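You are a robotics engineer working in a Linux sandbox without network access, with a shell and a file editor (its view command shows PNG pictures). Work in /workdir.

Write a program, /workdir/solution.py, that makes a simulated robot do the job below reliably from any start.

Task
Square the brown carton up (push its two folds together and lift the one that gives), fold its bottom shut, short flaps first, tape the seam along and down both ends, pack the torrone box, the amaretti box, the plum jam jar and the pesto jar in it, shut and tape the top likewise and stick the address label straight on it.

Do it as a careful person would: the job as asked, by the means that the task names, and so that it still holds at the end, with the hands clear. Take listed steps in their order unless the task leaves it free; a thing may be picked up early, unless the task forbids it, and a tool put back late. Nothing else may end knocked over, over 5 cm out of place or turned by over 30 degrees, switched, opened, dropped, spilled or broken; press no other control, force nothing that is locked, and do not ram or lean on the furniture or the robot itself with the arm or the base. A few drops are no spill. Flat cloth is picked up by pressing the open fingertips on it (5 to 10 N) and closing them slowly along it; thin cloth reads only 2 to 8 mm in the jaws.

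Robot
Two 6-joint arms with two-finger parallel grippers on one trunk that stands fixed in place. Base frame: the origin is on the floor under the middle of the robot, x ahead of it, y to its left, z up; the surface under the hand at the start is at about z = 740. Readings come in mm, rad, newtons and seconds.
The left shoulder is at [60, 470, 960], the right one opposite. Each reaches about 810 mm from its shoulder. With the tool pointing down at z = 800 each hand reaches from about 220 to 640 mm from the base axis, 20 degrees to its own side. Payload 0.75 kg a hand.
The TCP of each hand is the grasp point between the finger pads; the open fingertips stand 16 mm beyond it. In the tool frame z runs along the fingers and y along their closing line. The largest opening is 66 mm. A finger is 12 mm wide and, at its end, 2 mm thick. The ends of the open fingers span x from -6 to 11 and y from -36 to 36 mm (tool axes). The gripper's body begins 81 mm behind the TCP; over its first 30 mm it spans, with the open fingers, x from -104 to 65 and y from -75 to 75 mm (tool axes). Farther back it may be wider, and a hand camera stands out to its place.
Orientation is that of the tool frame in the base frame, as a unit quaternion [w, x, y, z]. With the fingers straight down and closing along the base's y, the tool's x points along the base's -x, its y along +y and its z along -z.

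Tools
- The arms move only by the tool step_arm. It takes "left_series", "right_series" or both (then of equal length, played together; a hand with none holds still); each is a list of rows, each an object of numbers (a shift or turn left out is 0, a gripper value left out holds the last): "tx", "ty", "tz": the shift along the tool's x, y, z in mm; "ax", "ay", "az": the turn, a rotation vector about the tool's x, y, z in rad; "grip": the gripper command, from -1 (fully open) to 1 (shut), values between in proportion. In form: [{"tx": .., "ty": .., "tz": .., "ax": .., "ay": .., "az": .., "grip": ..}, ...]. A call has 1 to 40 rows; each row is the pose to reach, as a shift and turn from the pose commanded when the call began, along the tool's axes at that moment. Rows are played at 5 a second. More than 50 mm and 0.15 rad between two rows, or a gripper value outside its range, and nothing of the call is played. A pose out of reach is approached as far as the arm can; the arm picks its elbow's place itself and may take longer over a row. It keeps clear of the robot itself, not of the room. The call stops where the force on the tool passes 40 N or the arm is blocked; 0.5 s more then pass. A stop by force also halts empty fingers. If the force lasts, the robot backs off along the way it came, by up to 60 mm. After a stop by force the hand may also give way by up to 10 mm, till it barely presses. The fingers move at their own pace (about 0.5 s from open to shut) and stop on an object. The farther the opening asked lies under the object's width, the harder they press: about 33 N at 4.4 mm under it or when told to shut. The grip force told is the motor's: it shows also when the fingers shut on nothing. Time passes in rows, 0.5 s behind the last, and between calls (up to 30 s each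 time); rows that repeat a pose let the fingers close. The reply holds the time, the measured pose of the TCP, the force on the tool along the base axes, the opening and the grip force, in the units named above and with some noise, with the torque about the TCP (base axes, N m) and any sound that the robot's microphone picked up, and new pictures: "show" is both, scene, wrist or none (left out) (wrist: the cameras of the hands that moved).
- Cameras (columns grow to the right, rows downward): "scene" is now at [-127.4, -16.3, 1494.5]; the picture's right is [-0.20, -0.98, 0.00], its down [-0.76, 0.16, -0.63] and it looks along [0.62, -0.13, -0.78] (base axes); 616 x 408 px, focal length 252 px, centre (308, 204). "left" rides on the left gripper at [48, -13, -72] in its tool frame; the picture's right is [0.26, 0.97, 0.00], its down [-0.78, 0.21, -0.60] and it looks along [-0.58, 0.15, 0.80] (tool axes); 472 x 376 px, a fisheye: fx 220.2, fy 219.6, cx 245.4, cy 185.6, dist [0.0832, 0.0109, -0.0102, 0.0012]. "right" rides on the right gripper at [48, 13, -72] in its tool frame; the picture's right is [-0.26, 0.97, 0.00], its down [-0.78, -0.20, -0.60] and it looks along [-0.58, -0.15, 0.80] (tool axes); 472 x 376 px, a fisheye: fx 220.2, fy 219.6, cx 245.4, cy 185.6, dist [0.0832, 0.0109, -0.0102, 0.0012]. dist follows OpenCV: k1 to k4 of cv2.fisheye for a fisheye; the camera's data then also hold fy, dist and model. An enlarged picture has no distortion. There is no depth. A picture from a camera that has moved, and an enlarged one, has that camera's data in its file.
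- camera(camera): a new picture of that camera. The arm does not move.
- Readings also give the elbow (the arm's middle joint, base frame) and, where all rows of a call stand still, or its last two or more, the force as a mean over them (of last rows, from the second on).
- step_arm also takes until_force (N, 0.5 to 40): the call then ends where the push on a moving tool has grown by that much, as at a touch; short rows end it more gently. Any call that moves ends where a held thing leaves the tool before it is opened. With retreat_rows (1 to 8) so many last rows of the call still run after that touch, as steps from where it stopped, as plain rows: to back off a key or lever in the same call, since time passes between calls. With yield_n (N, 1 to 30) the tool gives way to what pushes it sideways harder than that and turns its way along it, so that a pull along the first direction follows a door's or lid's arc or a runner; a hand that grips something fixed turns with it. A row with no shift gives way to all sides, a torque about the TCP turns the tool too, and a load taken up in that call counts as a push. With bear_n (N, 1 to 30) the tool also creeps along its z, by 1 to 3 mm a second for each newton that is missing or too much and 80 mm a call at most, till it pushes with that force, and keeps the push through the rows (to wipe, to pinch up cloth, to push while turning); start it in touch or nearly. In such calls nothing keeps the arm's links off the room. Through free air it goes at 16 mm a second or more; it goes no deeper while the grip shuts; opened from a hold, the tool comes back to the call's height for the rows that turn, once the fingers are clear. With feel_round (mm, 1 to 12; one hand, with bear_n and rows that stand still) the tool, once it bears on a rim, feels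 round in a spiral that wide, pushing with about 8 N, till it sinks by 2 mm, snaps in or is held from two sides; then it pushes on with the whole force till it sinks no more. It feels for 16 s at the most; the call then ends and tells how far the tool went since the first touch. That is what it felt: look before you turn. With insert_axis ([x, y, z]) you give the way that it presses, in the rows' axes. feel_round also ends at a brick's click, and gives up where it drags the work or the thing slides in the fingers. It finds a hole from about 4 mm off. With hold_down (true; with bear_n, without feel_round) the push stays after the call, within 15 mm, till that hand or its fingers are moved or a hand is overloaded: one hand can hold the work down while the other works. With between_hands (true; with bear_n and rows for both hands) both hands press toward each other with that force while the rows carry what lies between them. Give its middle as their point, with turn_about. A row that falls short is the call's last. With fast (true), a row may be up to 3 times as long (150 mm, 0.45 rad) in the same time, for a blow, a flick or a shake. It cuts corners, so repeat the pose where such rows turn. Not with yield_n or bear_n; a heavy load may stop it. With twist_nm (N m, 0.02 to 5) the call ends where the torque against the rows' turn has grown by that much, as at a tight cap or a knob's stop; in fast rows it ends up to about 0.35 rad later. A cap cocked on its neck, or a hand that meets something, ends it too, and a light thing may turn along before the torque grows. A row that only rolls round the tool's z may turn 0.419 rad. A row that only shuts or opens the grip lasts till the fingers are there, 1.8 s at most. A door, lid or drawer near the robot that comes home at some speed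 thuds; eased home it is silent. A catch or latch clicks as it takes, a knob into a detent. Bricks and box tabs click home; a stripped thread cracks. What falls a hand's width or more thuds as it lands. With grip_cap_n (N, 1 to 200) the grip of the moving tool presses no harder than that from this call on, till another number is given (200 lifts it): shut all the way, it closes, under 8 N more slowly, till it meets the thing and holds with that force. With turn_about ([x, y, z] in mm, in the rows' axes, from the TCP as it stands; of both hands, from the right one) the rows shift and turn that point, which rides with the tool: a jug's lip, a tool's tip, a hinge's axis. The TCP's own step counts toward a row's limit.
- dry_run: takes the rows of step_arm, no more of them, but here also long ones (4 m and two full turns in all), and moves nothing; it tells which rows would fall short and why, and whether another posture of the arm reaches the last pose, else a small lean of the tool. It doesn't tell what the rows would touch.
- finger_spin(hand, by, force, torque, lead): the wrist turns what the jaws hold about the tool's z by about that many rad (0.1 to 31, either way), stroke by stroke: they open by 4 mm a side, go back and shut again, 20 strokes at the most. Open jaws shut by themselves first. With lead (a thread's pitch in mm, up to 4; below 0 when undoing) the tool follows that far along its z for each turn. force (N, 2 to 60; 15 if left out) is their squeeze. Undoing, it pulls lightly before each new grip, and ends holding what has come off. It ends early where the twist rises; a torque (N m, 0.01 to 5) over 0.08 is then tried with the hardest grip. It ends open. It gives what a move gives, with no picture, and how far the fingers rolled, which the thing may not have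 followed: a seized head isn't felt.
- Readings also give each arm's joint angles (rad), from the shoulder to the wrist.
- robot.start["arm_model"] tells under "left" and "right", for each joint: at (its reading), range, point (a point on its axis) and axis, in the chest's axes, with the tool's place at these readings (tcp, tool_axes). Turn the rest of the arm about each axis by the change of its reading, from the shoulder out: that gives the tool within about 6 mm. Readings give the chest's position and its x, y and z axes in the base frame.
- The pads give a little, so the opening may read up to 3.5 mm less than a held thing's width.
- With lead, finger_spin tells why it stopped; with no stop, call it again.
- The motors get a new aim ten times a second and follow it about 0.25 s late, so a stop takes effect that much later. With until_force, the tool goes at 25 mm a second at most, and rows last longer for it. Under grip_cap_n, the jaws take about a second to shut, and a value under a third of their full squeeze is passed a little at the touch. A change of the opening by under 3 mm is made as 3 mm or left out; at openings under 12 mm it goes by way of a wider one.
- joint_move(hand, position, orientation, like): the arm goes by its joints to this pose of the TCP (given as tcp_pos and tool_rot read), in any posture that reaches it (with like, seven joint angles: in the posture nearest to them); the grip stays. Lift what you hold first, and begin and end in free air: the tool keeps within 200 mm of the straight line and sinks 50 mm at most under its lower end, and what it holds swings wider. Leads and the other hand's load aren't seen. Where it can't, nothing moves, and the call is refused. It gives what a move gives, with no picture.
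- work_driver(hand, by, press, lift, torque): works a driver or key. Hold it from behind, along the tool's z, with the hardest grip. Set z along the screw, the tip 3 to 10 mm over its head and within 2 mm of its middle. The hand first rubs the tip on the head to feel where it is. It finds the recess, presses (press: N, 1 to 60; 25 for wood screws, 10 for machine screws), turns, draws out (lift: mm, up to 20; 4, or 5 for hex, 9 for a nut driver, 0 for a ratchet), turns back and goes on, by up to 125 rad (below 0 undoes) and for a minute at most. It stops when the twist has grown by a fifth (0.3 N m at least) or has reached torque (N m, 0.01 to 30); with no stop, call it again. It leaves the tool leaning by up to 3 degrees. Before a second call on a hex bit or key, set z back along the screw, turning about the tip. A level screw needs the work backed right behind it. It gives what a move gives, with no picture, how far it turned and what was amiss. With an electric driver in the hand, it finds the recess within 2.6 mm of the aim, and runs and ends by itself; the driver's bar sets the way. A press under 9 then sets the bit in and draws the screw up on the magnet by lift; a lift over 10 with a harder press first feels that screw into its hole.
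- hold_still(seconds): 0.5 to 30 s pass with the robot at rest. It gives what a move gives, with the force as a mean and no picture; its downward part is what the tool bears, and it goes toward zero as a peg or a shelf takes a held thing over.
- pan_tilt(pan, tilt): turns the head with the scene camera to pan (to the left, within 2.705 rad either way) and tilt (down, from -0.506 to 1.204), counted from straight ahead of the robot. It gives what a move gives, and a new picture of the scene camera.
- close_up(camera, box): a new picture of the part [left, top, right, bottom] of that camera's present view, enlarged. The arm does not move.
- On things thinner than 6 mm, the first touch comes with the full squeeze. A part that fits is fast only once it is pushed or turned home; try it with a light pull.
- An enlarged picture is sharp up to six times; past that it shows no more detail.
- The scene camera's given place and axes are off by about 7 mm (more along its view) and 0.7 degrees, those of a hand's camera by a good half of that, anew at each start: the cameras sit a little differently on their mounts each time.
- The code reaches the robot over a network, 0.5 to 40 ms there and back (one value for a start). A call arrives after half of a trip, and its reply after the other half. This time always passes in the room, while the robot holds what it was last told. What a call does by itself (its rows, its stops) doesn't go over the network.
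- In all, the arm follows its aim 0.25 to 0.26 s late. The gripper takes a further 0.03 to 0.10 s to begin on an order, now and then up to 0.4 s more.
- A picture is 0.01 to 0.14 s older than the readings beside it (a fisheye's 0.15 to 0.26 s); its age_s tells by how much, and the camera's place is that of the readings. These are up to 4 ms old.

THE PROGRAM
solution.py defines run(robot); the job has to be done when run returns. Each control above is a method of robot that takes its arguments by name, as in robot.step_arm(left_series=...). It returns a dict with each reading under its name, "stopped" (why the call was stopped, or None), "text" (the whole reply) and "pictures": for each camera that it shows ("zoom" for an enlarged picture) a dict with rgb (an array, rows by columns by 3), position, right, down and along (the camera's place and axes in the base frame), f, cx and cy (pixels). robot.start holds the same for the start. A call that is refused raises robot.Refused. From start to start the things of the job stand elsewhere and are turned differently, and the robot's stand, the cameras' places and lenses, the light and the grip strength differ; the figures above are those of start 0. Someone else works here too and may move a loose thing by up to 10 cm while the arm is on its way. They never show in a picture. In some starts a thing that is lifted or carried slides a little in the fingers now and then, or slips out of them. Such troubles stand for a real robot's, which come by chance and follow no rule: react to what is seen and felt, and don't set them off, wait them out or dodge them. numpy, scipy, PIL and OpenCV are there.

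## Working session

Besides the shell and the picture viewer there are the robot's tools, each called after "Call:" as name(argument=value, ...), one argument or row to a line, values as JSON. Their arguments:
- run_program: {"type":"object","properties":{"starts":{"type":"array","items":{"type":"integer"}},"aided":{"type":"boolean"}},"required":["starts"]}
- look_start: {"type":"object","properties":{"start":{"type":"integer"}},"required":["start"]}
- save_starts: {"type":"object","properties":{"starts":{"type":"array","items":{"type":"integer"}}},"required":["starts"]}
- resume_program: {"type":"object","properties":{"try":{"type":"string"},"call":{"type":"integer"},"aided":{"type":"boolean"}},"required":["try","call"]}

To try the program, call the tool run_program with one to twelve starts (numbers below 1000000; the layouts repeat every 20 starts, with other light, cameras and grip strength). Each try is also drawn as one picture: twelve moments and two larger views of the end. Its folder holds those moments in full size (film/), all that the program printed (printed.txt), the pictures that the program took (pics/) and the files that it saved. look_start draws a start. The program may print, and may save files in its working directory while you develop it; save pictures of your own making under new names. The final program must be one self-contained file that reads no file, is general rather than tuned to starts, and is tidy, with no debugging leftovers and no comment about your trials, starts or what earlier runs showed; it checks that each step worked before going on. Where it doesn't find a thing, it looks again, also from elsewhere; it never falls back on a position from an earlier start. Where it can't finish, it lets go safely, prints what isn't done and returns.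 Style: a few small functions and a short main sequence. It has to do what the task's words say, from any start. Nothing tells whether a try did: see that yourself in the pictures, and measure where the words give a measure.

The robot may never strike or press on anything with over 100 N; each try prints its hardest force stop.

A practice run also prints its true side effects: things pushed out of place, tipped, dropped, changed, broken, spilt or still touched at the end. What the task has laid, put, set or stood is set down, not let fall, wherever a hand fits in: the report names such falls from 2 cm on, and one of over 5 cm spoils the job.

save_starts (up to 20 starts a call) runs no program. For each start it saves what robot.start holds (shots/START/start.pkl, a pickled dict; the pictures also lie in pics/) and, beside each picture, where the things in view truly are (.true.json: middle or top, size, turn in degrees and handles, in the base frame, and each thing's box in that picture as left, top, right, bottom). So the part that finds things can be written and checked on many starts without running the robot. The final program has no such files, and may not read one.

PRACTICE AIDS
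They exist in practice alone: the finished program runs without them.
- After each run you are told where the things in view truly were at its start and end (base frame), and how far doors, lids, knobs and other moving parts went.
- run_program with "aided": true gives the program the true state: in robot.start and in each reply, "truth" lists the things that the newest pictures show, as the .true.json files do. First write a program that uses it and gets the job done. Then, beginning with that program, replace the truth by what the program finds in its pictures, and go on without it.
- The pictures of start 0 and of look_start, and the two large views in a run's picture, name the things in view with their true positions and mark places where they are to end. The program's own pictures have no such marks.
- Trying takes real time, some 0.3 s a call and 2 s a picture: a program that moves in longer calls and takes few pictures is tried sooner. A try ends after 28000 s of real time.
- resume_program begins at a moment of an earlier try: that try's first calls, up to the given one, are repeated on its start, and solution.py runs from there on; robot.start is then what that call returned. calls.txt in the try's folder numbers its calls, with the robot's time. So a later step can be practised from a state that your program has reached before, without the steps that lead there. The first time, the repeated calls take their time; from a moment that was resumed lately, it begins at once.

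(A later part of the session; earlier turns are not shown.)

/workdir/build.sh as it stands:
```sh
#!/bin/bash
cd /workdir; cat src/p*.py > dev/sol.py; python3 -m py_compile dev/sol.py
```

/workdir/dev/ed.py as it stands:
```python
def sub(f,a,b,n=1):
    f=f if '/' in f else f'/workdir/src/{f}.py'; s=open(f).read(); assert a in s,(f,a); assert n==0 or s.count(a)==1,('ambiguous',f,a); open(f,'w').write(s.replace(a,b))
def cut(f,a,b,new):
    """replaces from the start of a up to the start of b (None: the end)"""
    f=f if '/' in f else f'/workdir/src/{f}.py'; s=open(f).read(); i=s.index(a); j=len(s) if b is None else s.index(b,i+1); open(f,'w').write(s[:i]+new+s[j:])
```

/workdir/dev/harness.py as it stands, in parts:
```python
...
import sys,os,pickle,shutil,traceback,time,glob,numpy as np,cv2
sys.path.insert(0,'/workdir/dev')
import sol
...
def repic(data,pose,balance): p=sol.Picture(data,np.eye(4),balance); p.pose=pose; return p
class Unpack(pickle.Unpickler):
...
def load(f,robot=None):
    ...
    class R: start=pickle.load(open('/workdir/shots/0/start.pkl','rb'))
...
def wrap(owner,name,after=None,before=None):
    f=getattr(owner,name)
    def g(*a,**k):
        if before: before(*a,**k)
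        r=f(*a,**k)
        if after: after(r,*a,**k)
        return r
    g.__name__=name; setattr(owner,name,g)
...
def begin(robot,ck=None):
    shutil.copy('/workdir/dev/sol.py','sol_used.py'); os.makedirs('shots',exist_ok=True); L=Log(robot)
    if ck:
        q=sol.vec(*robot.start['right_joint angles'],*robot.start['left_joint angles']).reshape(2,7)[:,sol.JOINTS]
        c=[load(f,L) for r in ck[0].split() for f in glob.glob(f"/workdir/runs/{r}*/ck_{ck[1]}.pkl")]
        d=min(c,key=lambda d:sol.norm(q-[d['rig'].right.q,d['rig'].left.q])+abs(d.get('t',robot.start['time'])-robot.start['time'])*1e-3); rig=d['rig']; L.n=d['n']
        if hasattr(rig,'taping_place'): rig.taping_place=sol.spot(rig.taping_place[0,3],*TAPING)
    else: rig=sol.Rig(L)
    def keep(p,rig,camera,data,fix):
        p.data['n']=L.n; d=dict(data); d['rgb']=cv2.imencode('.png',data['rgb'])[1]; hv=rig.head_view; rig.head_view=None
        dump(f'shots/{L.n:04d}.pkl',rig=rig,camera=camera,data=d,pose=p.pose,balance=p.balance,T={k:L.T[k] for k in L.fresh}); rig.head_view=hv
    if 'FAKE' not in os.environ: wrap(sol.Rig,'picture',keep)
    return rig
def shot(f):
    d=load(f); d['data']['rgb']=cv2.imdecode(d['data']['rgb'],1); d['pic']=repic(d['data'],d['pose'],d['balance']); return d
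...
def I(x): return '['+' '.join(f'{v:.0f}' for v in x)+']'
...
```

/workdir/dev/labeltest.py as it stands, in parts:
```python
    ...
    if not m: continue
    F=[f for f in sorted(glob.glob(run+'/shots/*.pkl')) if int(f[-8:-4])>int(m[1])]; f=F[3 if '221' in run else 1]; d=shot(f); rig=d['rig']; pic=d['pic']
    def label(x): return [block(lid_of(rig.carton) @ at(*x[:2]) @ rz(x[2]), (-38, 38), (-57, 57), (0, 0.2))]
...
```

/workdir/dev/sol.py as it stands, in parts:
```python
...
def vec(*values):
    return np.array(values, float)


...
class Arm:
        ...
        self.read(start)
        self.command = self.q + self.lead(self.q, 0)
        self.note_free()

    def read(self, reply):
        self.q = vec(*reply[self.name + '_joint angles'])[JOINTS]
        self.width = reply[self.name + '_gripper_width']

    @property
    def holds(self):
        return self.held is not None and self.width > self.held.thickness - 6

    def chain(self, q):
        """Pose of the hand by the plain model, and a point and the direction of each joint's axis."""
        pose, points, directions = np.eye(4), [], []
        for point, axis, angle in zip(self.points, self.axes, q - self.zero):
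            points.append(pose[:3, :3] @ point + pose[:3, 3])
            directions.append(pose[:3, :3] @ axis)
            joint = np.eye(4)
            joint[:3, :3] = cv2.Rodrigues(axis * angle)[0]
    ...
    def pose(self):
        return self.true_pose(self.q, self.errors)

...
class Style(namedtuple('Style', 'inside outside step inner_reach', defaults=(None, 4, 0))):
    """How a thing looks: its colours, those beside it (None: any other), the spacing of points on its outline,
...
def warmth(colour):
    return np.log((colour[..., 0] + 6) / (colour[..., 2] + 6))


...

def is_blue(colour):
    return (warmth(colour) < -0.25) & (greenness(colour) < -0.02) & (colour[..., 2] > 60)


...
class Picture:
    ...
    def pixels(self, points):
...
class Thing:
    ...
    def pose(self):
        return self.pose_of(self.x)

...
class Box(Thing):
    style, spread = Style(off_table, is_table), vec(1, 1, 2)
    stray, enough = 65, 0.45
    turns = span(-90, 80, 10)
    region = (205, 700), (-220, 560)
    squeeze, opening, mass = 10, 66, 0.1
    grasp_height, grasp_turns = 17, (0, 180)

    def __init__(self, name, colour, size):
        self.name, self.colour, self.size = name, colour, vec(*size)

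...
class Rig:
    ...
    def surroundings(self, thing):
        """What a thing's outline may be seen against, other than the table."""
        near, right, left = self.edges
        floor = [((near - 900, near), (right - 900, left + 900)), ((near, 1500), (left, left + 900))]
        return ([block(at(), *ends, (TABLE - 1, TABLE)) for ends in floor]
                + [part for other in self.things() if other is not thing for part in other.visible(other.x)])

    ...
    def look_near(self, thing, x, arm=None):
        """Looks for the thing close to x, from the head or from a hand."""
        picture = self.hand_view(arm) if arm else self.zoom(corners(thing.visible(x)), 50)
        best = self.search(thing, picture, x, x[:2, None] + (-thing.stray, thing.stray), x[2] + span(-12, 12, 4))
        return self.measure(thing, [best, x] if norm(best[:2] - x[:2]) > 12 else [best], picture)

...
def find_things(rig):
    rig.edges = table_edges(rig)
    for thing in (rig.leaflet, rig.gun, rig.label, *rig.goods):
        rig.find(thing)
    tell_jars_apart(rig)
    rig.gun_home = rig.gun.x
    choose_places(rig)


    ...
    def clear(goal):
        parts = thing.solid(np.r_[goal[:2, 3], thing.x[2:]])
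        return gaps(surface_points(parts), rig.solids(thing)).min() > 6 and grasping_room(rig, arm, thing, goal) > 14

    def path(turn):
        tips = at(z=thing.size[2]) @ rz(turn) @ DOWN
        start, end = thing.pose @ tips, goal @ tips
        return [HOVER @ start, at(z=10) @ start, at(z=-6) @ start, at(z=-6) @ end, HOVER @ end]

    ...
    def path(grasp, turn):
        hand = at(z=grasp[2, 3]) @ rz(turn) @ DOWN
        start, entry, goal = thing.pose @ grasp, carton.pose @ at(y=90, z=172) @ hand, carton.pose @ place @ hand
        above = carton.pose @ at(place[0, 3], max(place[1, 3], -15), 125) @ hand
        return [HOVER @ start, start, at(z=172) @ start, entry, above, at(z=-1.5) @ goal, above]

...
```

```bash
cd /workdir; cat > dev/looktest.py <<'E'
"""looktest.py RUN.. : repeats look_near on every picture of the goods; shares and how far the fit lies from the belief"""
import sys; sys.path.insert(0,'/workdir/dev')
from harness import *
from sol import *
S={}; R=[]; wrap(sol.Rig,'fitted',lambda r,*a,**k:R.append(r))
for run in sorted(sum([glob.glob('/workdir/runs/'+a+'*') for a in sys.argv[1:]],[])):
    for f in sorted(glob.glob(run+'/shots/*.pkl')):
        d=load(f); rig=d['rig']; kind='hand' if d['camera']=='left' else 'zoom'
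        if not hasattr(rig,'gun_home') or d['camera']=='right' or kind=='zoom' and d['data']['f']<700: continue
        pic=repic(d['data'],d['pose'],d['balance'])
        G=[g for g in rig.goods if g.x is not None and (norm(rig.left.pose[:2,3]-g.x[:2])<25 if kind=='hand' else norm(pic.pixels(np.r_[g.x[:2],760])-(308,204))<30)]
        if not G: continue
        g=G[0]; pic=shot(f)['pic']; rig.hand_view=rig.zoom=lambda *a:pic; x0=g.x.copy(); R.clear(); ok=rig.look_near(g,x0); x,s=max(R,key=lambda r:r[1]); e=np.abs(x-x0)[:3]
        if not ok or e.max()>9: print(run[-3:],f[-8:-4],kind,g.name[:4],'' if ok else 'MISS','%.2f'%s,I((x-x0)[:3]),end='; ')
        else: S.setdefault((g.name[:4],kind),[]).append(np.r_[e,100*s])
print()
for k,v in sorted(S.items()): v=np.array(v); print(k,len(v),np.median(v[:,:3],0),np.percentile(v[:,:3],95,0),'share',I(np.percentile(v[:,3],(0,5,20,50))))
E
python3 dev/looktest.py 098 > /tmp/old.txt 2>&1 &
sleep 20; cat > /tmp/e.py <<'E'
import sys; sys.path.insert(0,'/workdir/dev')
from ed import *
sub('p5',"floor = [((near - 900, near), (right - 900, left + 900)), ((near, 1500), (left, left + 900))]","floor = [((-700, near + 12), (right, 1500)), ((near, 1500), (left - 12, 1500))]")
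sub('p3',"def is_blue(colour):","def is_warm(colour):\n    return warmth(colour) > 0.02\n\n\ndef is_blue(colour):")
sub('p4',"    style, spread = Style(off_table, is_table), vec(1, 1, 2)\n","    spread = vec(1, 1, 2)\n")
sub('p4',"""    @property
    def rough_style(self):
        return Style(self.colour)
""","""    @property
    def style(self):
        """An orange box tints the shadow beside it, but still shows against that."""
        return Style(is_warm) if self.colour is is_orange else Style(off_table, is_table)

    @property
    def rough_style(self):
        return Style(self.colour)
""")
E
python3 /tmp/e.py; ./build.sh; python3 dev/looktest.py 098 > /tmp/new.txt 2>&1; wait; cat /tmp/old.txt /tmp/new.txt
```

```text
204 0147 zoom torr  0.93 [-1 40 0]; 204 0158 zoom torr  0.94 [-1 40 -0]; 204 0169 zoom torr  0.94 [-1 34 -0]; 204 0180 zoom torr  0.94 [-1 39 -0]; 204 0198 zoom torr  0.92 [-1 34 0]; 204 0209 zoom torr  0.94 [-1 34 -0]; 204 0220 zoom torr  0.93 [-1 34 -0]; 204 0231 zoom torr  0.94 [-2 39 -0]; 204 0242 zoom torr  0.93 [-1 34 -0]; 204 0260 zoom torr  0.93 [-2 40 -0]; 212 0144 hand torr  0.83 [16 27 1]; 212 0158 hand torr  0.93 [10 4 14]; 213 0241 hand amar  0.83 [23 18 3]; 213 0681 hand pest MISS 0.40 [-75 -16 0]; 213 0689 zoom pest MISS 0.06 [-48 11 0]; 214 0143 hand torr  0.75 [-34 -23 -2]; 214 0171 hand torr  0.61 [-10 -5 4]; 214 0230 hand amar  0.99 [12 4 15]; 214 0568 zoom torr  0.92 [10 1 -1]; 215 0177 hand torr  1.00 [10 -1 0]; 216 0173 hand plum MISS 0.04 [37 66 -0]; 216 0180 zoom plum  0.58 [65 -10 -0]; 216 0184 hand plum  1.00 [35 -0 0]; 216 0621 zoom plum  0.98 [-11 6 0]; 217 0212 hand amar  0.99 [11 2 16]; 217 0592 hand amar MISS 0.14 [-30 -61 -15]; 217 0600 zoom amar  0.99 [46 -66 0]; 218 0161 zoom torr  0.92 [-1 -17 3]; 218 0261 hand amar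 MISS 0.12 [9 -60 4]; 218 0268 zoom amar MISS 0.30 [6 -65 -3]; 218 0279 hand amar  0.99 [14 5 12]; 218 0676 hand amar MISS 0.44 [0 -4 0]; 218 0688 hand amar MISS 0.44 [0 -3 0]; 218 0700 hand amar MISS 0.43 [0 -4 0]; 218 0712 hand amar MISS 0.44 [0 -4 0]; 219 0215 hand amar  0.83 [16 2 22]; 220 0141 hand torr  0.50 [37 67 1]; 220 0148 zoom torr  0.46 [38 73 4]; 222 0217 hand amar  1.00 [16 4 25]; 
('amar', 'hand') 56 [0.2 0.5 0.1] [3.9 4.8 0.6] share [51 83 87 99]
('amar', 'zoom') 28 [0.1 0.1 0. ] [3.8 4.9 0.3] share [92 96 100 100]
('pest', 'hand') 60 [0.4 0.7 0. ] [2.8 4.1 0. ] share [84 90 92 97]
('pest', 'zoom') 22 [0.1 0.2 0. ] [3.2 3.8 0. ] share [95 98 100 100]
('plum', 'hand') 56 [0.5 0.8 0. ] [2.6 4.2 0. ] share [80 84 88 92]
('plum', 'zoom') 22 [0.1 0.1 0. ] [2.2 4.3 0. ] share [96 96 98 100]
('torr', 'hand') 71 [0.7 0.5 0.1] [5.1 5.  0.9] share [58 74 83 97]
('torr', 'zoom') 26 [0.3 0.2 0.1] [4.5 5.4 2.5] share [61 71 83 94]
204 0147 zoom torr  0.93 [-1 40 0]; 204 0158 zoom torr  0.94 [-1 40 -0]; 204 0169 zoom torr  0.94 [-1 34 -0]; 204 0180 zoom torr  0.94 [-1 39 -0]; 204 0198 zoom torr  0.92 [-1 34 0]; 204 0209 zoom torr  0.94 [-1 34 -0]; 204 0220 zoom torr  0.93 [-1 34 -0]; 204 0231 zoom torr  0.94 [-2 39 -0]; 204 0242 zoom torr  0.93 [-1 34 -0]; 204 0260 zoom torr  0.93 [-2 40 -0]; 212 0144 hand torr  0.83 [16 27 1]; 212 0158 hand torr  0.93 [10 4 14]; 213 0241 hand amar  0.83 [23 18 3]; 213 0681 hand pest MISS 0.40 [-75 -16 0]; 213 0689 zoom pest MISS 0.06 [-48 11 0]; 214 0143 hand torr  0.75 [-34 -23 -2]; 214 0171 hand torr  0.61 [-10 -5 4]; 214 0230 hand amar  0.99 [12 4 15]; 214 0568 zoom torr  0.92 [10 1 -1]; 215 0177 hand torr  1.00 [10 -1 0]; 216 0173 hand plum MISS 0.04 [37 66 -0]; 216 0180 zoom plum  0.58 [65 -10 -0]; 216 0184 hand plum  1.00 [35 -0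 0]; 216 0621 zoom plum  0.98 [-11 6 0]; 217 0212 hand amar  0.99 [11 2 16]; 217 0592 hand amar MISS 0.14 [-30 -61 -15]; 217 0600 zoom amar  0.99 [46 -66 0]; 218 0161 zoom torr  0.92 [-1 -17 3]; 218 0261 hand amar MISS 0.12 [9 -60 4]; 218 0268 zoom amar MISS 0.30 [6 -65 -3]; 218 0279 hand amar  0.99 [14 5 12]; 218 0676 hand amar MISS 0.44 [0 -4 0]; 218 0688 hand amar MISS 0.44 [0 -3 0]; 218 0700 hand amar MISS 0.43 [0 -4 0]; 218 0712 hand amar MISS 0.44 [0 -4 0]; 219 0215 hand amar  0.83 [16 2 22]; 220 0141 hand torr  0.50 [37 67 1]; 220 0148 zoom torr  0.46 [38 73 4]; 222 0217 hand amar  1.00 [16 4 25]; 
('amar', 'hand') 56 [0.2 0.5 0.1] [3.9 4.8 0.6] share [51 83 87 99]
('amar', 'zoom') 28 [0.1 0.1 0. ] [3.8 4.9 0.3] share [92 96 100 100]
('pest', 'hand') 60 [0.4 0.7 0. ] [2.8 4.1 0. ] share [84 90 92 97]
('pest', 'zoom') 22 [0.1 0.2 0. ] [3.2 3.8 0. ] share [95 98 100 100]
('plum', 'hand') 56 [0.5 0.8 0. ] [2.6 4.2 0. ] share [80 84 88 92]
('plum', 'zoom') 22 [0.1 0.1 0. ] [2.2 4.3 0. ] share [96 96 98 100]
('torr', 'hand') 71 [0.7 0.5 0.1] [5.1 5.  0.9] share [58 74 83 97]
('torr', 'zoom') 26 [0.3 0.2 0.1] [4.5 5.4 2.5] share [61 71 83 94]  File "/tmp/e.py", line 9
    ""","""    @property
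        ^^^^^^^^^^^^^^^^
SyntaxError: invalid syntax. Perhaps you forgot a comma?
```

```bash
cd /workdir; ls; ls runs | tail -5; wc -l src/*.py; cat go.sh build.sh kin.sh; cat dev/ed.py
```

```text
brief.sh
build.sh
dev
go.sh
kin.sh
last.sh
mont.py
pics
runs
says.sh
shots
solution.py
src
start0
state
v
098_start218
098_start219
098_start220
098_start221
098_start222
   145 src/p1.py
   185 src/p2.py
   241 src/p3.py
   330 src/p4.py
   278 src/p5.py
   104 src/p6.py
   323 src/p7.py
   300 src/p8.py
   390 src/p9.py
  2296 total
#!/bin/bash
# go.sh 'args of drive' : builds and sets the dev wrapper
cd /workdir; ./build.sh; printf "import sys; sys.path.insert(0,'/workdir/dev')\nfrom harness import *\ndef run(robot): drive(robot,$1)\n" > solution.py
#!/bin/bash
cd /workdir; cat src/p*.py > dev/sol.py; python3 -m py_compile dev/sol.py
#!/bin/bash
cd /workdir; ./build.sh; cd dev; (python3 kin.py 1 2 3 6 9 > /tmp/s1 2>&1 & python3 kin.py 11 12 16 18 19 > /tmp/s2 2>&1; wait); cat /tmp/s1 /tmp/s2 | cut -c1-400
def sub(f,a,b,n=1):
    f=f if '/' in f else f'/workdir/src/{f}.py'; s=open(f).read(); assert a in s,(f,a); assert n==0 or s.count(a)==1,('ambiguous',f,a); open(f,'w').write(s.replace(a,b))
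def cut(f,a,b,new):
    """replaces from the start of a up to the start of b (None: the end)"""
    f=f if '/' in f else f'/workdir/src/{f}.py'; s=open(f).read(); i=s.index(a); j=len(s) if b is None else s.index(b,i+1); open(f,'w').write(s[:i]+new+s[j:])
```

```bash
cd /workdir; cat src/p3.py src/p4.py
```

```text
# -------------------------------------------------------------------------------------------------------- vision

TABLE_COLOUR = vec(120, 148, 168)
Edges = namedtuple('Edges', 'owner local points outward outer')


class Style(namedtuple('Style', 'inside outside step inner_reach', defaults=(None, 4, 0))):
    """How a thing looks: its colours, those beside it (None: any other), the spacing of points on its outline,
    and within what reach the edges between its own parts are trusted."""

    def around(self, colour):
        return self.outside(colour) if self.outside else anything(colour) & ~self.inside(colour)


def warmth(colour):
    return np.log((colour[..., 0] + 6) / (colour[..., 2] + 6))


def greenness(colour):
    return np.log((colour[..., 1] + 6) / np.sqrt((colour[..., 0] + 6) * (colour[..., 2] + 6)))


def is_table(colour):
    return (np.abs(warmth(colour) + 0.44) < 0.26) & (greenness(colour) > -0.02) & (colour[..., 2] > 60)


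def off_table(colour):
    return anything(colour) & ~is_table(colour)


def is_card(colour):
    return (np.abs(warmth(colour) - 0.62) < 0.38) & (greenness(colour) > -0.05) & (colour[..., 0] > 40)


def is_lit_card(colour):
    return is_card(colour) | (warmth(colour) > 0.08) & (colour[..., 0] > 200)


def is_red(colour):
    return (warmth(colour) > 0.45) & (greenness(colour) < -0.2 * warmth(colour))


def is_orange(colour):
    least = np.where(colour[..., 0] > 215, 0.27, 0.5)
    return (warmth(colour) > least) & (np.abs(greenness(colour)) < 0.25 * warmth(colour))


def is_blue(colour):
    return (warmth(colour) < -0.25) & (greenness(colour) < -0.02) & (colour[..., 2] > 60)


def is_white(colour):
    return (np.abs(warmth(colour) - 0.05) < 0.2) & (colour.min(-1) > 140)


def is_lid(colour):
    return (warmth(colour) > -0.16) & (colour[..., 1] > 70)


def is_metal(colour):
    return is_lid(colour) & ~is_orange(colour)


def is_jar(colour):
    return off_table(colour) & ~is_orange(colour) & ~is_blue(colour)


def anything(colour):
    return np.isfinite(colour[..., 0])


class Picture:
    """A picture with its camera's place; fix corrects the place that the robot told."""

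    def __init__(self, data, fix, balance=1.0):
        self.data, self.balance = data, balance
        self.told = axes(data['right'], data['down'], data['along'], data['position'])
        self.pose = fix @ self.told

    @cached_property
    def image(self):
        return cv2.GaussianBlur((self.data['rgb'] * self.balance).astype(np.float32), (0, 0), 0.7)

    @property
    def eye(self):
        return self.pose[:3, 3]

    def pixels(self, points):
        x, y, z = np.moveaxis((points - self.eye) @ self.pose[:3, :3], -1, 0)
        data, scale = self.data, 1 / np.maximum(z, 1e-3)
        if data.get('model') == 'fisheye':
            radius = np.hypot(x, y) + 1e-9
            angle = np.minimum(np.arctan2(radius, z), 1.5)
            scale = angle * np.polyval([*data['dist'][::-1], 1], angle ** 2) / radius
        return np.stack([data['cx'] + data['f'] * x * scale, data['cy'] + data.get('fy', data['f']) * y * scale], -1)

    def colours(self, points):
        """The colours at which a table of points is seen; NaN outside the picture."""
        pixels = (self.pixels(points) - 0.5).astype(np.float32)
        return cv2.remap(self.image, pixels, None, cv2.INTER_LINEAR, borderValue=(np.nan,) * 3)

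    def from_above(self, xs, ys, z=TABLE):
        return self.colours(np.stack(np.broadcast_arrays(xs[:, None], ys, z), -1))


@cache
def prism(sides):
    """Face normals of the prism whose faces lie at distance 1, and its edges with the two faces of each."""
    angles = np.arange(sides) * 2 * np.pi / sides
    normals = np.r_[np.c_[np.cos(angles), np.sin(angles), 0 * angles], [(0, 0, 1), (0, 0, -1)]]
    corners = apply(rz(180 / sides), normals[:sides]) / np.cos(np.pi / sides)
    top, bottom, edges = corners + (0, 0, 1), corners - (0, 0, 1), []
    for i in range(sides):
        edges += [(top[i - 1], top[i], i, sides), (bottom[i - 1], bottom[i], i, sides + 1),
                  (top[i], bottom[i], i, (i + 1) % sides)]
    return normals, edges


def first_hit(eye, points, parts):
    """Share of the way from the eye to each point at which a part is first met; inf where none is."""
    hit = np.full(len(points), np.inf)
    for pose, half, sides in parts:
        faces = pose[:3, :3] / half @ prism(sides)[0].T
        slope = (points - eye) @ faces + 1e-12
        share = (1 - (eye - pose[:3, 3]) @ faces) / slope
        near, far = np.where(slope < 0, share, 0).max(1), np.where(slope > 0, share, np.inf).min(1)
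        hit = np.where(near < far, np.minimum(hit, near), hit)
    return hit


def in_front(parts, eye):
    """Small copies of the parts close to the eye, which cover the same pixels."""
    return [Part(at(*0.9 * (eye - pose[:3, 3])) @ pose, 0.1 * half, sides) for pose, half, sides in parts]


def on_parts(parts, owner, local):
    poses = vec(*(part.pose for part in parts))[owner]
    return np.einsum('nij,nj->ni', poses[:, :3, :3], local) + poses[:, :3, 3]


def outline(parts, eye, step, hidden_by=()):
    """Visible points on the parts' outlines; outer marks those with none of the parts behind them."""
    found = []
    for number, (pose, half, sides) in enumerate(parts):
        normals, edges = prism(sides)
        view = apply(inv(pose), eye)
        facing = normals @ (view / half) > 1
        for a, b, one, other in edges:
            a, b = a * half, b * half
            if facing[one] != facing[other] and (sides > 4 or norm(b - a) > 6):
                count = 1 + int(norm(b - a) / step)
                out = unit(np.cross(b - a, a - view))
                out = pose[:3, :3] @ out * np.sign(out @ a)
                found += [(number, a + (b - a) * (i + 0.5) / count, out) for i in range(count)]
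    owner, local, outward = map(np.array, zip(*found))
    points = on_parts(parts, owner, local)
    hit = first_hit(eye, points + 0.3 * outward, parts)
    outer = np.isinf(hit) & np.isinf(first_hit(eye, points + 5 * outward, parts))
    seen = (hit > 1) & (first_hit(eye, points, hidden_by) > 1)
    return Edges(owner[seen], local[seen], points[seen], outward[seen], outer[seen])


def colour_steps(picture, edges, reach, style):
    """For each edge point the offset in mm and the strength of the sharpest fitting colour step within reach."""
    check(len(edges.points), 'a thing is hidden')
    quarter = np.median(norm(edges.points - picture.eye, axis=1)) / picture.data['f'] / 4
    count = 10 + int(max(6, reach / quarter))
    offsets = np.arange(-count, count + 1) * quarter
    colours = picture.colours(edges.points[:, None] + offsets[:, None] * edges.outward[:, None])
    within, beyond = colours[:, :-20], colours[:, 20:]
    strength = np.sum((colours[:, 7:-13] - colours[:, 13:-7]) * unit(within - beyond + 1e-3), 2)
    fitting = style.inside(within) & np.where(edges.outer[:, None], style.around(beyond), style.inside(beyond))
    strength = np.where(fitting & np.isfinite(strength), strength, 0)
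    return offsets[10:-10][strength.argmax(1)], strength.max(1)


def edge_planes(picture, parts, reach, style, hidden_by=()):
    """The edges found near the parts' outline, each as the normal of a plane through the camera, in its axes."""
    edges = outline(parts, picture.eye, style.step, hidden_by)
    offset, strength = colour_steps(picture, edges, reach, style)
    good = (strength > 4) & (edges.outer | (reach < style.inner_reach))
    rays = edges.points - picture.eye
    normals = edges.outward - rays * (offset / np.sum(rays ** 2, 1))[:, None]
    return edges.owner[good], edges.local[good], normals[good] @ picture.pose[:3, :3]


def plane_misses(pose, parts, owner, local, normals):
    return np.sum((on_parts(parts, owner, local) - pose[:3, 3]) @ pose[:3, :3] * normals, 1)


def robust_solve(misses, x, prior, spread, scale):
    """A few Gauss-Newton steps in which misses beyond scale count less and less."""
    for _ in range(3):
        now = misses(x)
        slopes = vec(*(misses(x + nudge) - now for nudge in 0.01 * np.eye(len(x)))) / 0.01
        weighted = slopes / (1 + (now / scale) ** 2)
        x = x - np.linalg.solve(weighted @ slopes.T + np.diag(spread ** -2.0),
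                                weighted @ now + (x - prior) / spread ** 2)
    return x


def fit(shape, x, spread, pictures, style, hidden_by, reaches=(14, 7, 3.5, 2.5)):
    """Fits shape(x) to the edges in the pictures; returns x and the share of its visible outline that is confirmed."""
    def misses(x):
        parts = shape(x)
        return np.concatenate([plane_misses(picture.pose, parts, *planes) for picture, planes in zip(pictures, found)])

    prior = x
    for reach in reaches:
        found = [edge_planes(picture, shape(x), reach, style, hidden_by) for picture in pictures]
        x = robust_solve(misses, x, prior, spread, reach / 4)
    confirmed, expected = 0, 0
    for picture in pictures:
        edges = outline(shape(x), picture.eye, style.step, hidden_by)
        offset, strength = colour_steps(picture, edges, 4, style)
        confirmed += np.sum(edges.outer & (strength > 4) & (np.abs(offset) < 2.5))
        expected += np.sum(edges.outer & anything(picture.colours(edges.points[None])[0]))
    return x, confirmed / max(expected, 25)


def sweep(picture, thing, trials, places):
    """Tries the thing in each trial state at all these places; returns the state that suits the picture best."""
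    def suits(within, beyond):
        """What lies outside the picture counts a little, so that a thing is not drawn into it."""
        return np.where(anything(within + beyond), style.inside(within) & style.around(beyond), 0.4)

    options, style = [], thing.rough_style
    for trial in trials:
        x = np.r_[places.mean(0), trial]
        edges = outline(thing.visible(x), picture.eye, 2 * style.step, thing.screens(x))
        if not edges.outer.any():
            continue
        points, outward = edges.points[edges.outer], edges.outward[edges.outer] * style.step
        moved = points + np.c_[places - places.mean(0), np.zeros(len(places))][:, None]
        score = np.mean([suits(picture.colours(moved - margin * outward), picture.colours(moved + margin * outward))
                         for margin in (0.75, 1.75)], (0, 2))
        x = np.r_[places[score.argmax()], trial]
        options.append((score.max() + thing.merit(x, picture), x))
    return max(options, key=lambda option: option[0])[1]


# -------------------------------------------------------------------------------------------------------- things

LENGTH, WIDTH, CARD, FLAP = 230.0, 160.0, 3.5, 81.5
LONG_WALL, SHORT_WALL = 55.6, 52.0
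NEAR, RIGHT, FAR, LEFT = range(4)
HUB, HANDLE = at(-104.5, 59.5), at(-182, 33.5, -6)
LABEL_HEIGHT = 75.0
Resting = namedtuple('Resting', 'roll pitch height')


class Thing:
    """Something on the table. Its state x begins with its place and its yaw.

    solid gives the room that it takes up, visible the parts to look for, screens those that may hide them.
    """
    spread = vec(30, 30, 15)
    stray, enough = 30, 0.4
    x, loose, dropped = None, (), False

    def first_guess(self):
        return np.zeros(3)

    def pose_of(self, x):
        return spot(*x[:3])

    @property
    def pose(self):
        return self.pose_of(self.x)

    @property
    def fallen(self):
        return self.x is not None and any(self.x[3:] > 0.5)

    def put(self, pose):
        self.x = np.r_[pose[:2, 3], yaw_of(pose), self.x[3:]]

    @property
    def rough_style(self):
        return self.style

    def trials(self, x, turns):
        return [[turn] for turn in turns]

    def visible(self, x):
        return self.solid(x)

    def sharpest(self, x):
        """The shape and the style by which it is measured."""
        return self.visible, self.style

    def screens(self, x):
        return []

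    def likely(self, picture, places):
        return np.full(len(places), True)

    def merit(self, x, picture):
        return 0

    def shows_enough(self, x, picture, share):
        return share >= self.enough


class Box(Thing):
    style, spread = Style(off_table, is_table), vec(1, 1, 2)
    stray, enough = 65, 0.45
    turns = span(-90, 80, 10)
    region = (205, 700), (-220, 560)
    squeeze, opening, mass = 10, 66, 0.1
    grasp_height, grasp_turns = 17, (0, 180)

    def __init__(self, name, colour, size):
        self.name, self.colour, self.size = name, colour, vec(*size)

    def solid(self, x):
        length, width, height = self.size
        return [block(spot(*x[:3]), (-length / 2, length / 2), (-width / 2, width / 2), (0, height))]

    @property
    def rough_style(self):
        return Style(self.colour)

    @property
    def thickness(self):
        return self.size[1]

    def grasps(self, for_work):
        return [at(z=self.grasp_height) @ rz(turn) @ ry(lean) @ DOWN
                for lean in ([0] if for_work else [0, 25, -25]) for turn in self.grasp_turns]

    def top_colours(self, picture, places, height):
        points = np.c_[places, np.full(len(places), TABLE + height)]
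        return picture.colours(points[:, None] + grid((-12, 0, 12), (-12, 0, 12), [0]))

    def likely(self, picture, places):
        return self.colour(self.top_colours(picture, places, self.size[2])).mean(1) > 0.3


class Jar(Box):
    """x goes on with its tilt: 0 standing, 90 fallen over with its lid toward its yaw."""
    rough_style = Style(is_jar)
    squeeze, mass = 15, 0.15
    grasp_height, grasp_turns = 20, span(0, 330, 30)

    def __init__(self, name, tint):
        super().__init__(name, is_metal, (54, 54, 60))
        self.tint = tint

    def first_guess(self):
        return np.zeros(4)

    @property
    def spread(self):
        return vec(2, 2, 4 if self.fallen else 1e-3, 1e-3)

    def pose_of(self, x):
        return spot(*x[:3]) @ (at(z=26) @ ry(90) @ at(z=-30) if x[3] > 45 else at())

    def trials(self, x, turns):
        if self.dropped:
            return [(0, 0), *grid(span(0, 345, 15), [90])]
        return grid(turns, [90]) if self.fallen else [(0, 0)]

    def solid(self, x):
        return [disc(self.pose_of(x), 27, (0, 60))]

    def visible(self, x):
        return [disc(self.pose_of(x), 23.5, (4, 60))]

    def lid(self, x):
        return [disc(self.pose_of(x), 24, (59.5, 60))]

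    def sharpest(self, x):
        return super().sharpest(x) if x[3] > 45 else (self.lid, Style(is_lid, anything))

    def grasps(self, for_work):
        if self.fallen and not for_work:
            return [at(z=22) @ ry(-lean) @ rz(turn) @ DOWN @ at(z=3) for lean in (45, 55, 35, 90) for turn in (0, 180)]
        return super().grasps(for_work)

    def likely(self, picture, places):
        if self.dropped or self.fallen:
            return is_jar(self.top_colours(picture, places, 30)).mean(1) > 0.3
        return super().likely(picture, places)

    def merit(self, x, picture):
        """Tells which way the jar lies: by its tint, the filling is greener or less green than the lid."""
        points = apply(self.pose_of(x), grid(span(-20, 20, 5), span(-20, 20, 5), span(5, 60, 5)))
        filling, lid = (first_hit(picture.eye, points, [disc(self.pose_of(x), 22, z)]) for z in ((4, 33), (47, 60)))
        green = np.nan_to_num(greenness(picture.colours(points[None])[0]))
        filling, lid = (green[part].sum() / (part.sum() + 10) for part in (filling < lid, lid < filling))
        return 2 * self.tint * (filling - lid) - 0.2 * (x[3] > 45)


class Label(Thing):
    """The label on its feeder; its x axis runs along it, away from the end that stands over the feeder's edge."""
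    name, style = 'label', Style(is_white)
    turns = span(-50, 50, 10)
    region = (400, 720), (-100, 350)
    enough = 0.7
    opening, thickness = 10, 0

    def solid(self, x):
        """The feeder, and a wide berth round the sticky end."""
        return [block(spot(*x[:3]), (-33, 87), (-62, 62), (0, LABEL_HEIGHT)),
                block(spot(*x[:3]), (-69, -33), (-50, 50), (LABEL_HEIGHT - 12, LABEL_HEIGHT + 12))]

    def visible(self, x):
        return [block(spot(*x[:3]), (-57, 57), (-38, 38), (LABEL_HEIGHT, LABEL_HEIGHT + 0.2))]


class Leaflet(Thing):
    """The sheet that leans at the back of the table; its place is the middle of its foot."""
    name, style = 'leaflet', Style(is_lid, is_table, 10)
    turns = span(-15, 15, 5)
    region = (480, 840), (-480, 120)
    enough = 0.15

    def solid(self, x):
        return [block(spot(*x[:3]) @ ry(27), (0, 100), (-210, 210), (0, 297))]

    def visible(self, x):
        return [block(spot(*x[:3]) @ ry(27), (0, 2), (-210, 210), (0, 120))]


class Gun(Thing):
    """Its place is that of its hub; x goes on with the number of the way in which it rests, 0 unless it has fallen.

    Its own frame lies in the roller, with x from the handle to the roller and z away from the plate.
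    """
    name, style = 'tape gun', Style(is_red, None, 5, 20)
    spread = vec(30, 30, 15, 1e-3)
    turns = span(-50, 70, 6)
    region = (240, 740), (-880, -120)
    restings = [Resting(0, 0, 29), Resting(180, 4, 29),
                Resting(90, 6.8, 58.7), Resting(-90, 21.2, 54.5), Resting(-90, -48.3, 54.5)]
    squeeze, opening, mass = 200, 45, 0.3

    def first_guess(self):
        return np.zeros(4)

    def resting(self, x):
        return self.restings[round(x[3])]

    def plate_side(self, x):
        """1 or -1 where it stands on edge with the plate to its left or right, 0 where it lies flat."""
        return round(np.sin(np.radians(self.resting(x).roll)))

    @property
    def thickness(self):
        return 36 if self.plate_side(self.x) else 22

    def trials(self, x, turns):
        return grid(span(-180, 174, 6), range(len(self.restings))) if self.dropped else grid(turns, [x[3]])

    def frame(self, x):
        roll, pitch, height = self.resting(x)
        return spot(*x[:3]) @ at(z=height) @ ry(-pitch) @ rx(roll) @ inv(HUB)

    def grasps(self, for_work):
        frame = inv(self.pose) @ self.frame(self.x)
        hands = (at(*apply(frame, (x, HANDLE[1, 3], 0)) + (0, 0, -6)) @ ry(lean) @ rz(turn) @ DOWN
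                 for lean, x, turn in grid((0, -25, 25), (-210, -240) if self.fallen else (-182, -225), (0, 180)))
        return [hand for hand in hands if gaps(apply(hand, hand_points(66)), self.dull_parts(frame)).min() > 3]

    def solid(self, x):
        return self.dull_parts(self.frame(x)) + self.red_parts(self.frame(x), (-1, 1))

    def visible(self, x):
        return self.red_parts(self.frame(x), {0: [1], 180: [-1]}.get(self.resting(x).roll, [-1, 1]))

    def screens(self, x):
        return self.dull_parts(self.frame(x))

    def likely(self, picture, places):
        return off_table(picture.colours(np.c_[places, np.full(len(places), TABLE + 42)][None])[0])

    def merit(self, x, picture):
        """How well the red and the orange in the picture agree with where the gun would show them."""
        frame = self.frame(x)
        points = apply(frame, (-150, 45, 0)) + grid(span(-200, 200, 7), span(-200, 200, 7), [0])
        dull, colours = self.dull_parts(frame), picture.colours(points[None])[0]
        red, tape, plate = (first_hit(picture.eye, points, parts)
                            for parts in (self.red_parts(frame, (-1, 1)), dull[:2], dull[2:]))
        red, tape = red < np.minimum(tape, plate), tape < np.minimum(red, plate)
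        return (2 * np.sum(red & is_red(colours)) / (np.sum(red | is_red(colours)) + 20)
                + np.sum(tape & is_orange(colours)) / (np.sum(tape) + 20))

    def shows_enough(self, x, picture, share):
        """The hub alone does not tell which way the gun points."""
        handle = apply(self.frame(x), grid(span(-295, -175, 5), [HANDLE[1, 3]], [0]))
        return share >= self.enough and is_red(picture.colours(handle[None])).sum() > 4

    @staticmethod
    def red_parts(frame, sides=(1,)):
        return [*(disc(frame @ HUB, 37, side * vec(24, 24.5)) for side in sides),
                block(frame, (-295, -166), (23, 44), (-18, 18))]

    @staticmethod
    def dull_parts(frame):
        return [disc(frame @ HUB, 54.5, (-23.5, 23.5)), disc(frame, 12, (-25, 25)),
                block(frame, (-70, 0), (-5, 45), (-29, -25)), block(frame, (-180, -70), (10, 76), (-29, -25))]


class Carton(Thing):
    """x goes on with the angle of its walls and those of its four upper flaps, counted inward from straight up.

    Lying, its place is the middle of the wall underneath; standing, it is its own middle, with y along the seam.
    loose names the flaps that have been bent since they were last seen, strips counts the runs of tape on top.
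    """
    name = 'carton'
    turns = span(-48, 48, 6)
    region = (260, 560), (-380, 80)
    enough = 0.45
    stance, strips = 'flat', 0

    def first_guess(self):
        return vec(0, 0, 0, 2, 0, 0, 0, 0)

    @property
    def style(self):
        return Style(is_card, is_table, 8, 4) if self.stance in ('flat', 'lying') else Style(is_lit_card, None, 8, 4)

    @property
    def spread(self):
        walls, flaps = {'flat': (1e-3, 1e-3), 'lying': (5, 1e-3)}.get(self.stance, (0.7, 3))
        return vec(30, 30, 15, walls, *[flaps] * 4)

    def trials(self, x, turns):
        return grid(turns, span(6, 86, 10) if self.stance == 'lying' else [x[3]],
                    *([x[4 + wall], *[-60, 0, 50] * (wall in self.loose)] for wall in range(4)))

    def with_flaps_read(self, x, picture, hidden_by):
        """x with each loose flap at the angle at which its free edges show best."""
        def score(wall, angle):
            others = self.solid(np.r_[x[:4 + wall], angle, x[5 + wall:]])
            edges = outline([others.pop(3 * wall + 1)], picture.eye, 6, hidden_by + others)
            edges = Edges(*(values[edges.local[:, 2] > 8 - FLAP / 2] for values in edges))
            strengths = colour_steps(picture, edges, 3, Style(is_lit_card, anything))[1] if len(edges.points) else []
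            expected = (2 if wall in (NEAR, FAR) else 5) * (abs(angle - x[4 + wall]) < 6)
            return np.minimum(strengths, 20).sum() / (len(strengths) + 10) + expected

        x = x.copy()
        for wall in self.loose:
            x[4 + wall] = max(span(-80, 92 if wall in (NEAR, FAR) else 120, 4), key=partial(score, wall))
        return x

    def middle(self, x):
        if self.stance in ('flat', 'lying'):
            return spot(*x[:3]) @ at(z=CARD) @ rx(-x[3]) @ at(y=-WIDTH / 2) @ rx(x[3]) @ ry(-90)
        return spot(*x[:3]) @ at(z=LONG_WALL + (FLAP if self.stance == 'inverted' else CARD / 2))

    def walls(self, x):
        """For each wall its half length and height, and its frame: x along it, y inward, z up."""
        side = apply(rz(x[3]), (0, -WIDTH / 2, 0))
        corners = [vec(0, end * LENGTH / 2, 0) + way * side for end, way in ((1, -1), (-1, -1), (-1, 1), (1, 1))]
        return [(norm(b - a) / 2, height, self.middle(x) @ at(*(a + b) / 2) @ rz(np.degrees(
            np.arctan2(*(b - a)[1::-1]))) @ at(y=-CARD / 2))
            for (a, b), height in zip(pairwise(corners + corners[:1]), [LONG_WALL, SHORT_WALL] * 2)]

    def solid(self, x):
        parts, card = [], (-CARD / 2, CARD / 2)
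        for (length, height, frame), angle in zip(self.walls(x), x[4:]):
            below = 90 if self.stance == 'upright' else 0
            parts += [block(frame, (-length - 1.5, length + 1.5), card, (-height, height))]
            parts += [block(hinge, (1.5 - length, length - 1.5), card, (0, FLAP)) for hinge in (
                frame @ at(z=height) @ rx(-angle), frame @ ry(180) @ at(z=height) @ rx(-below))]
        return parts
```

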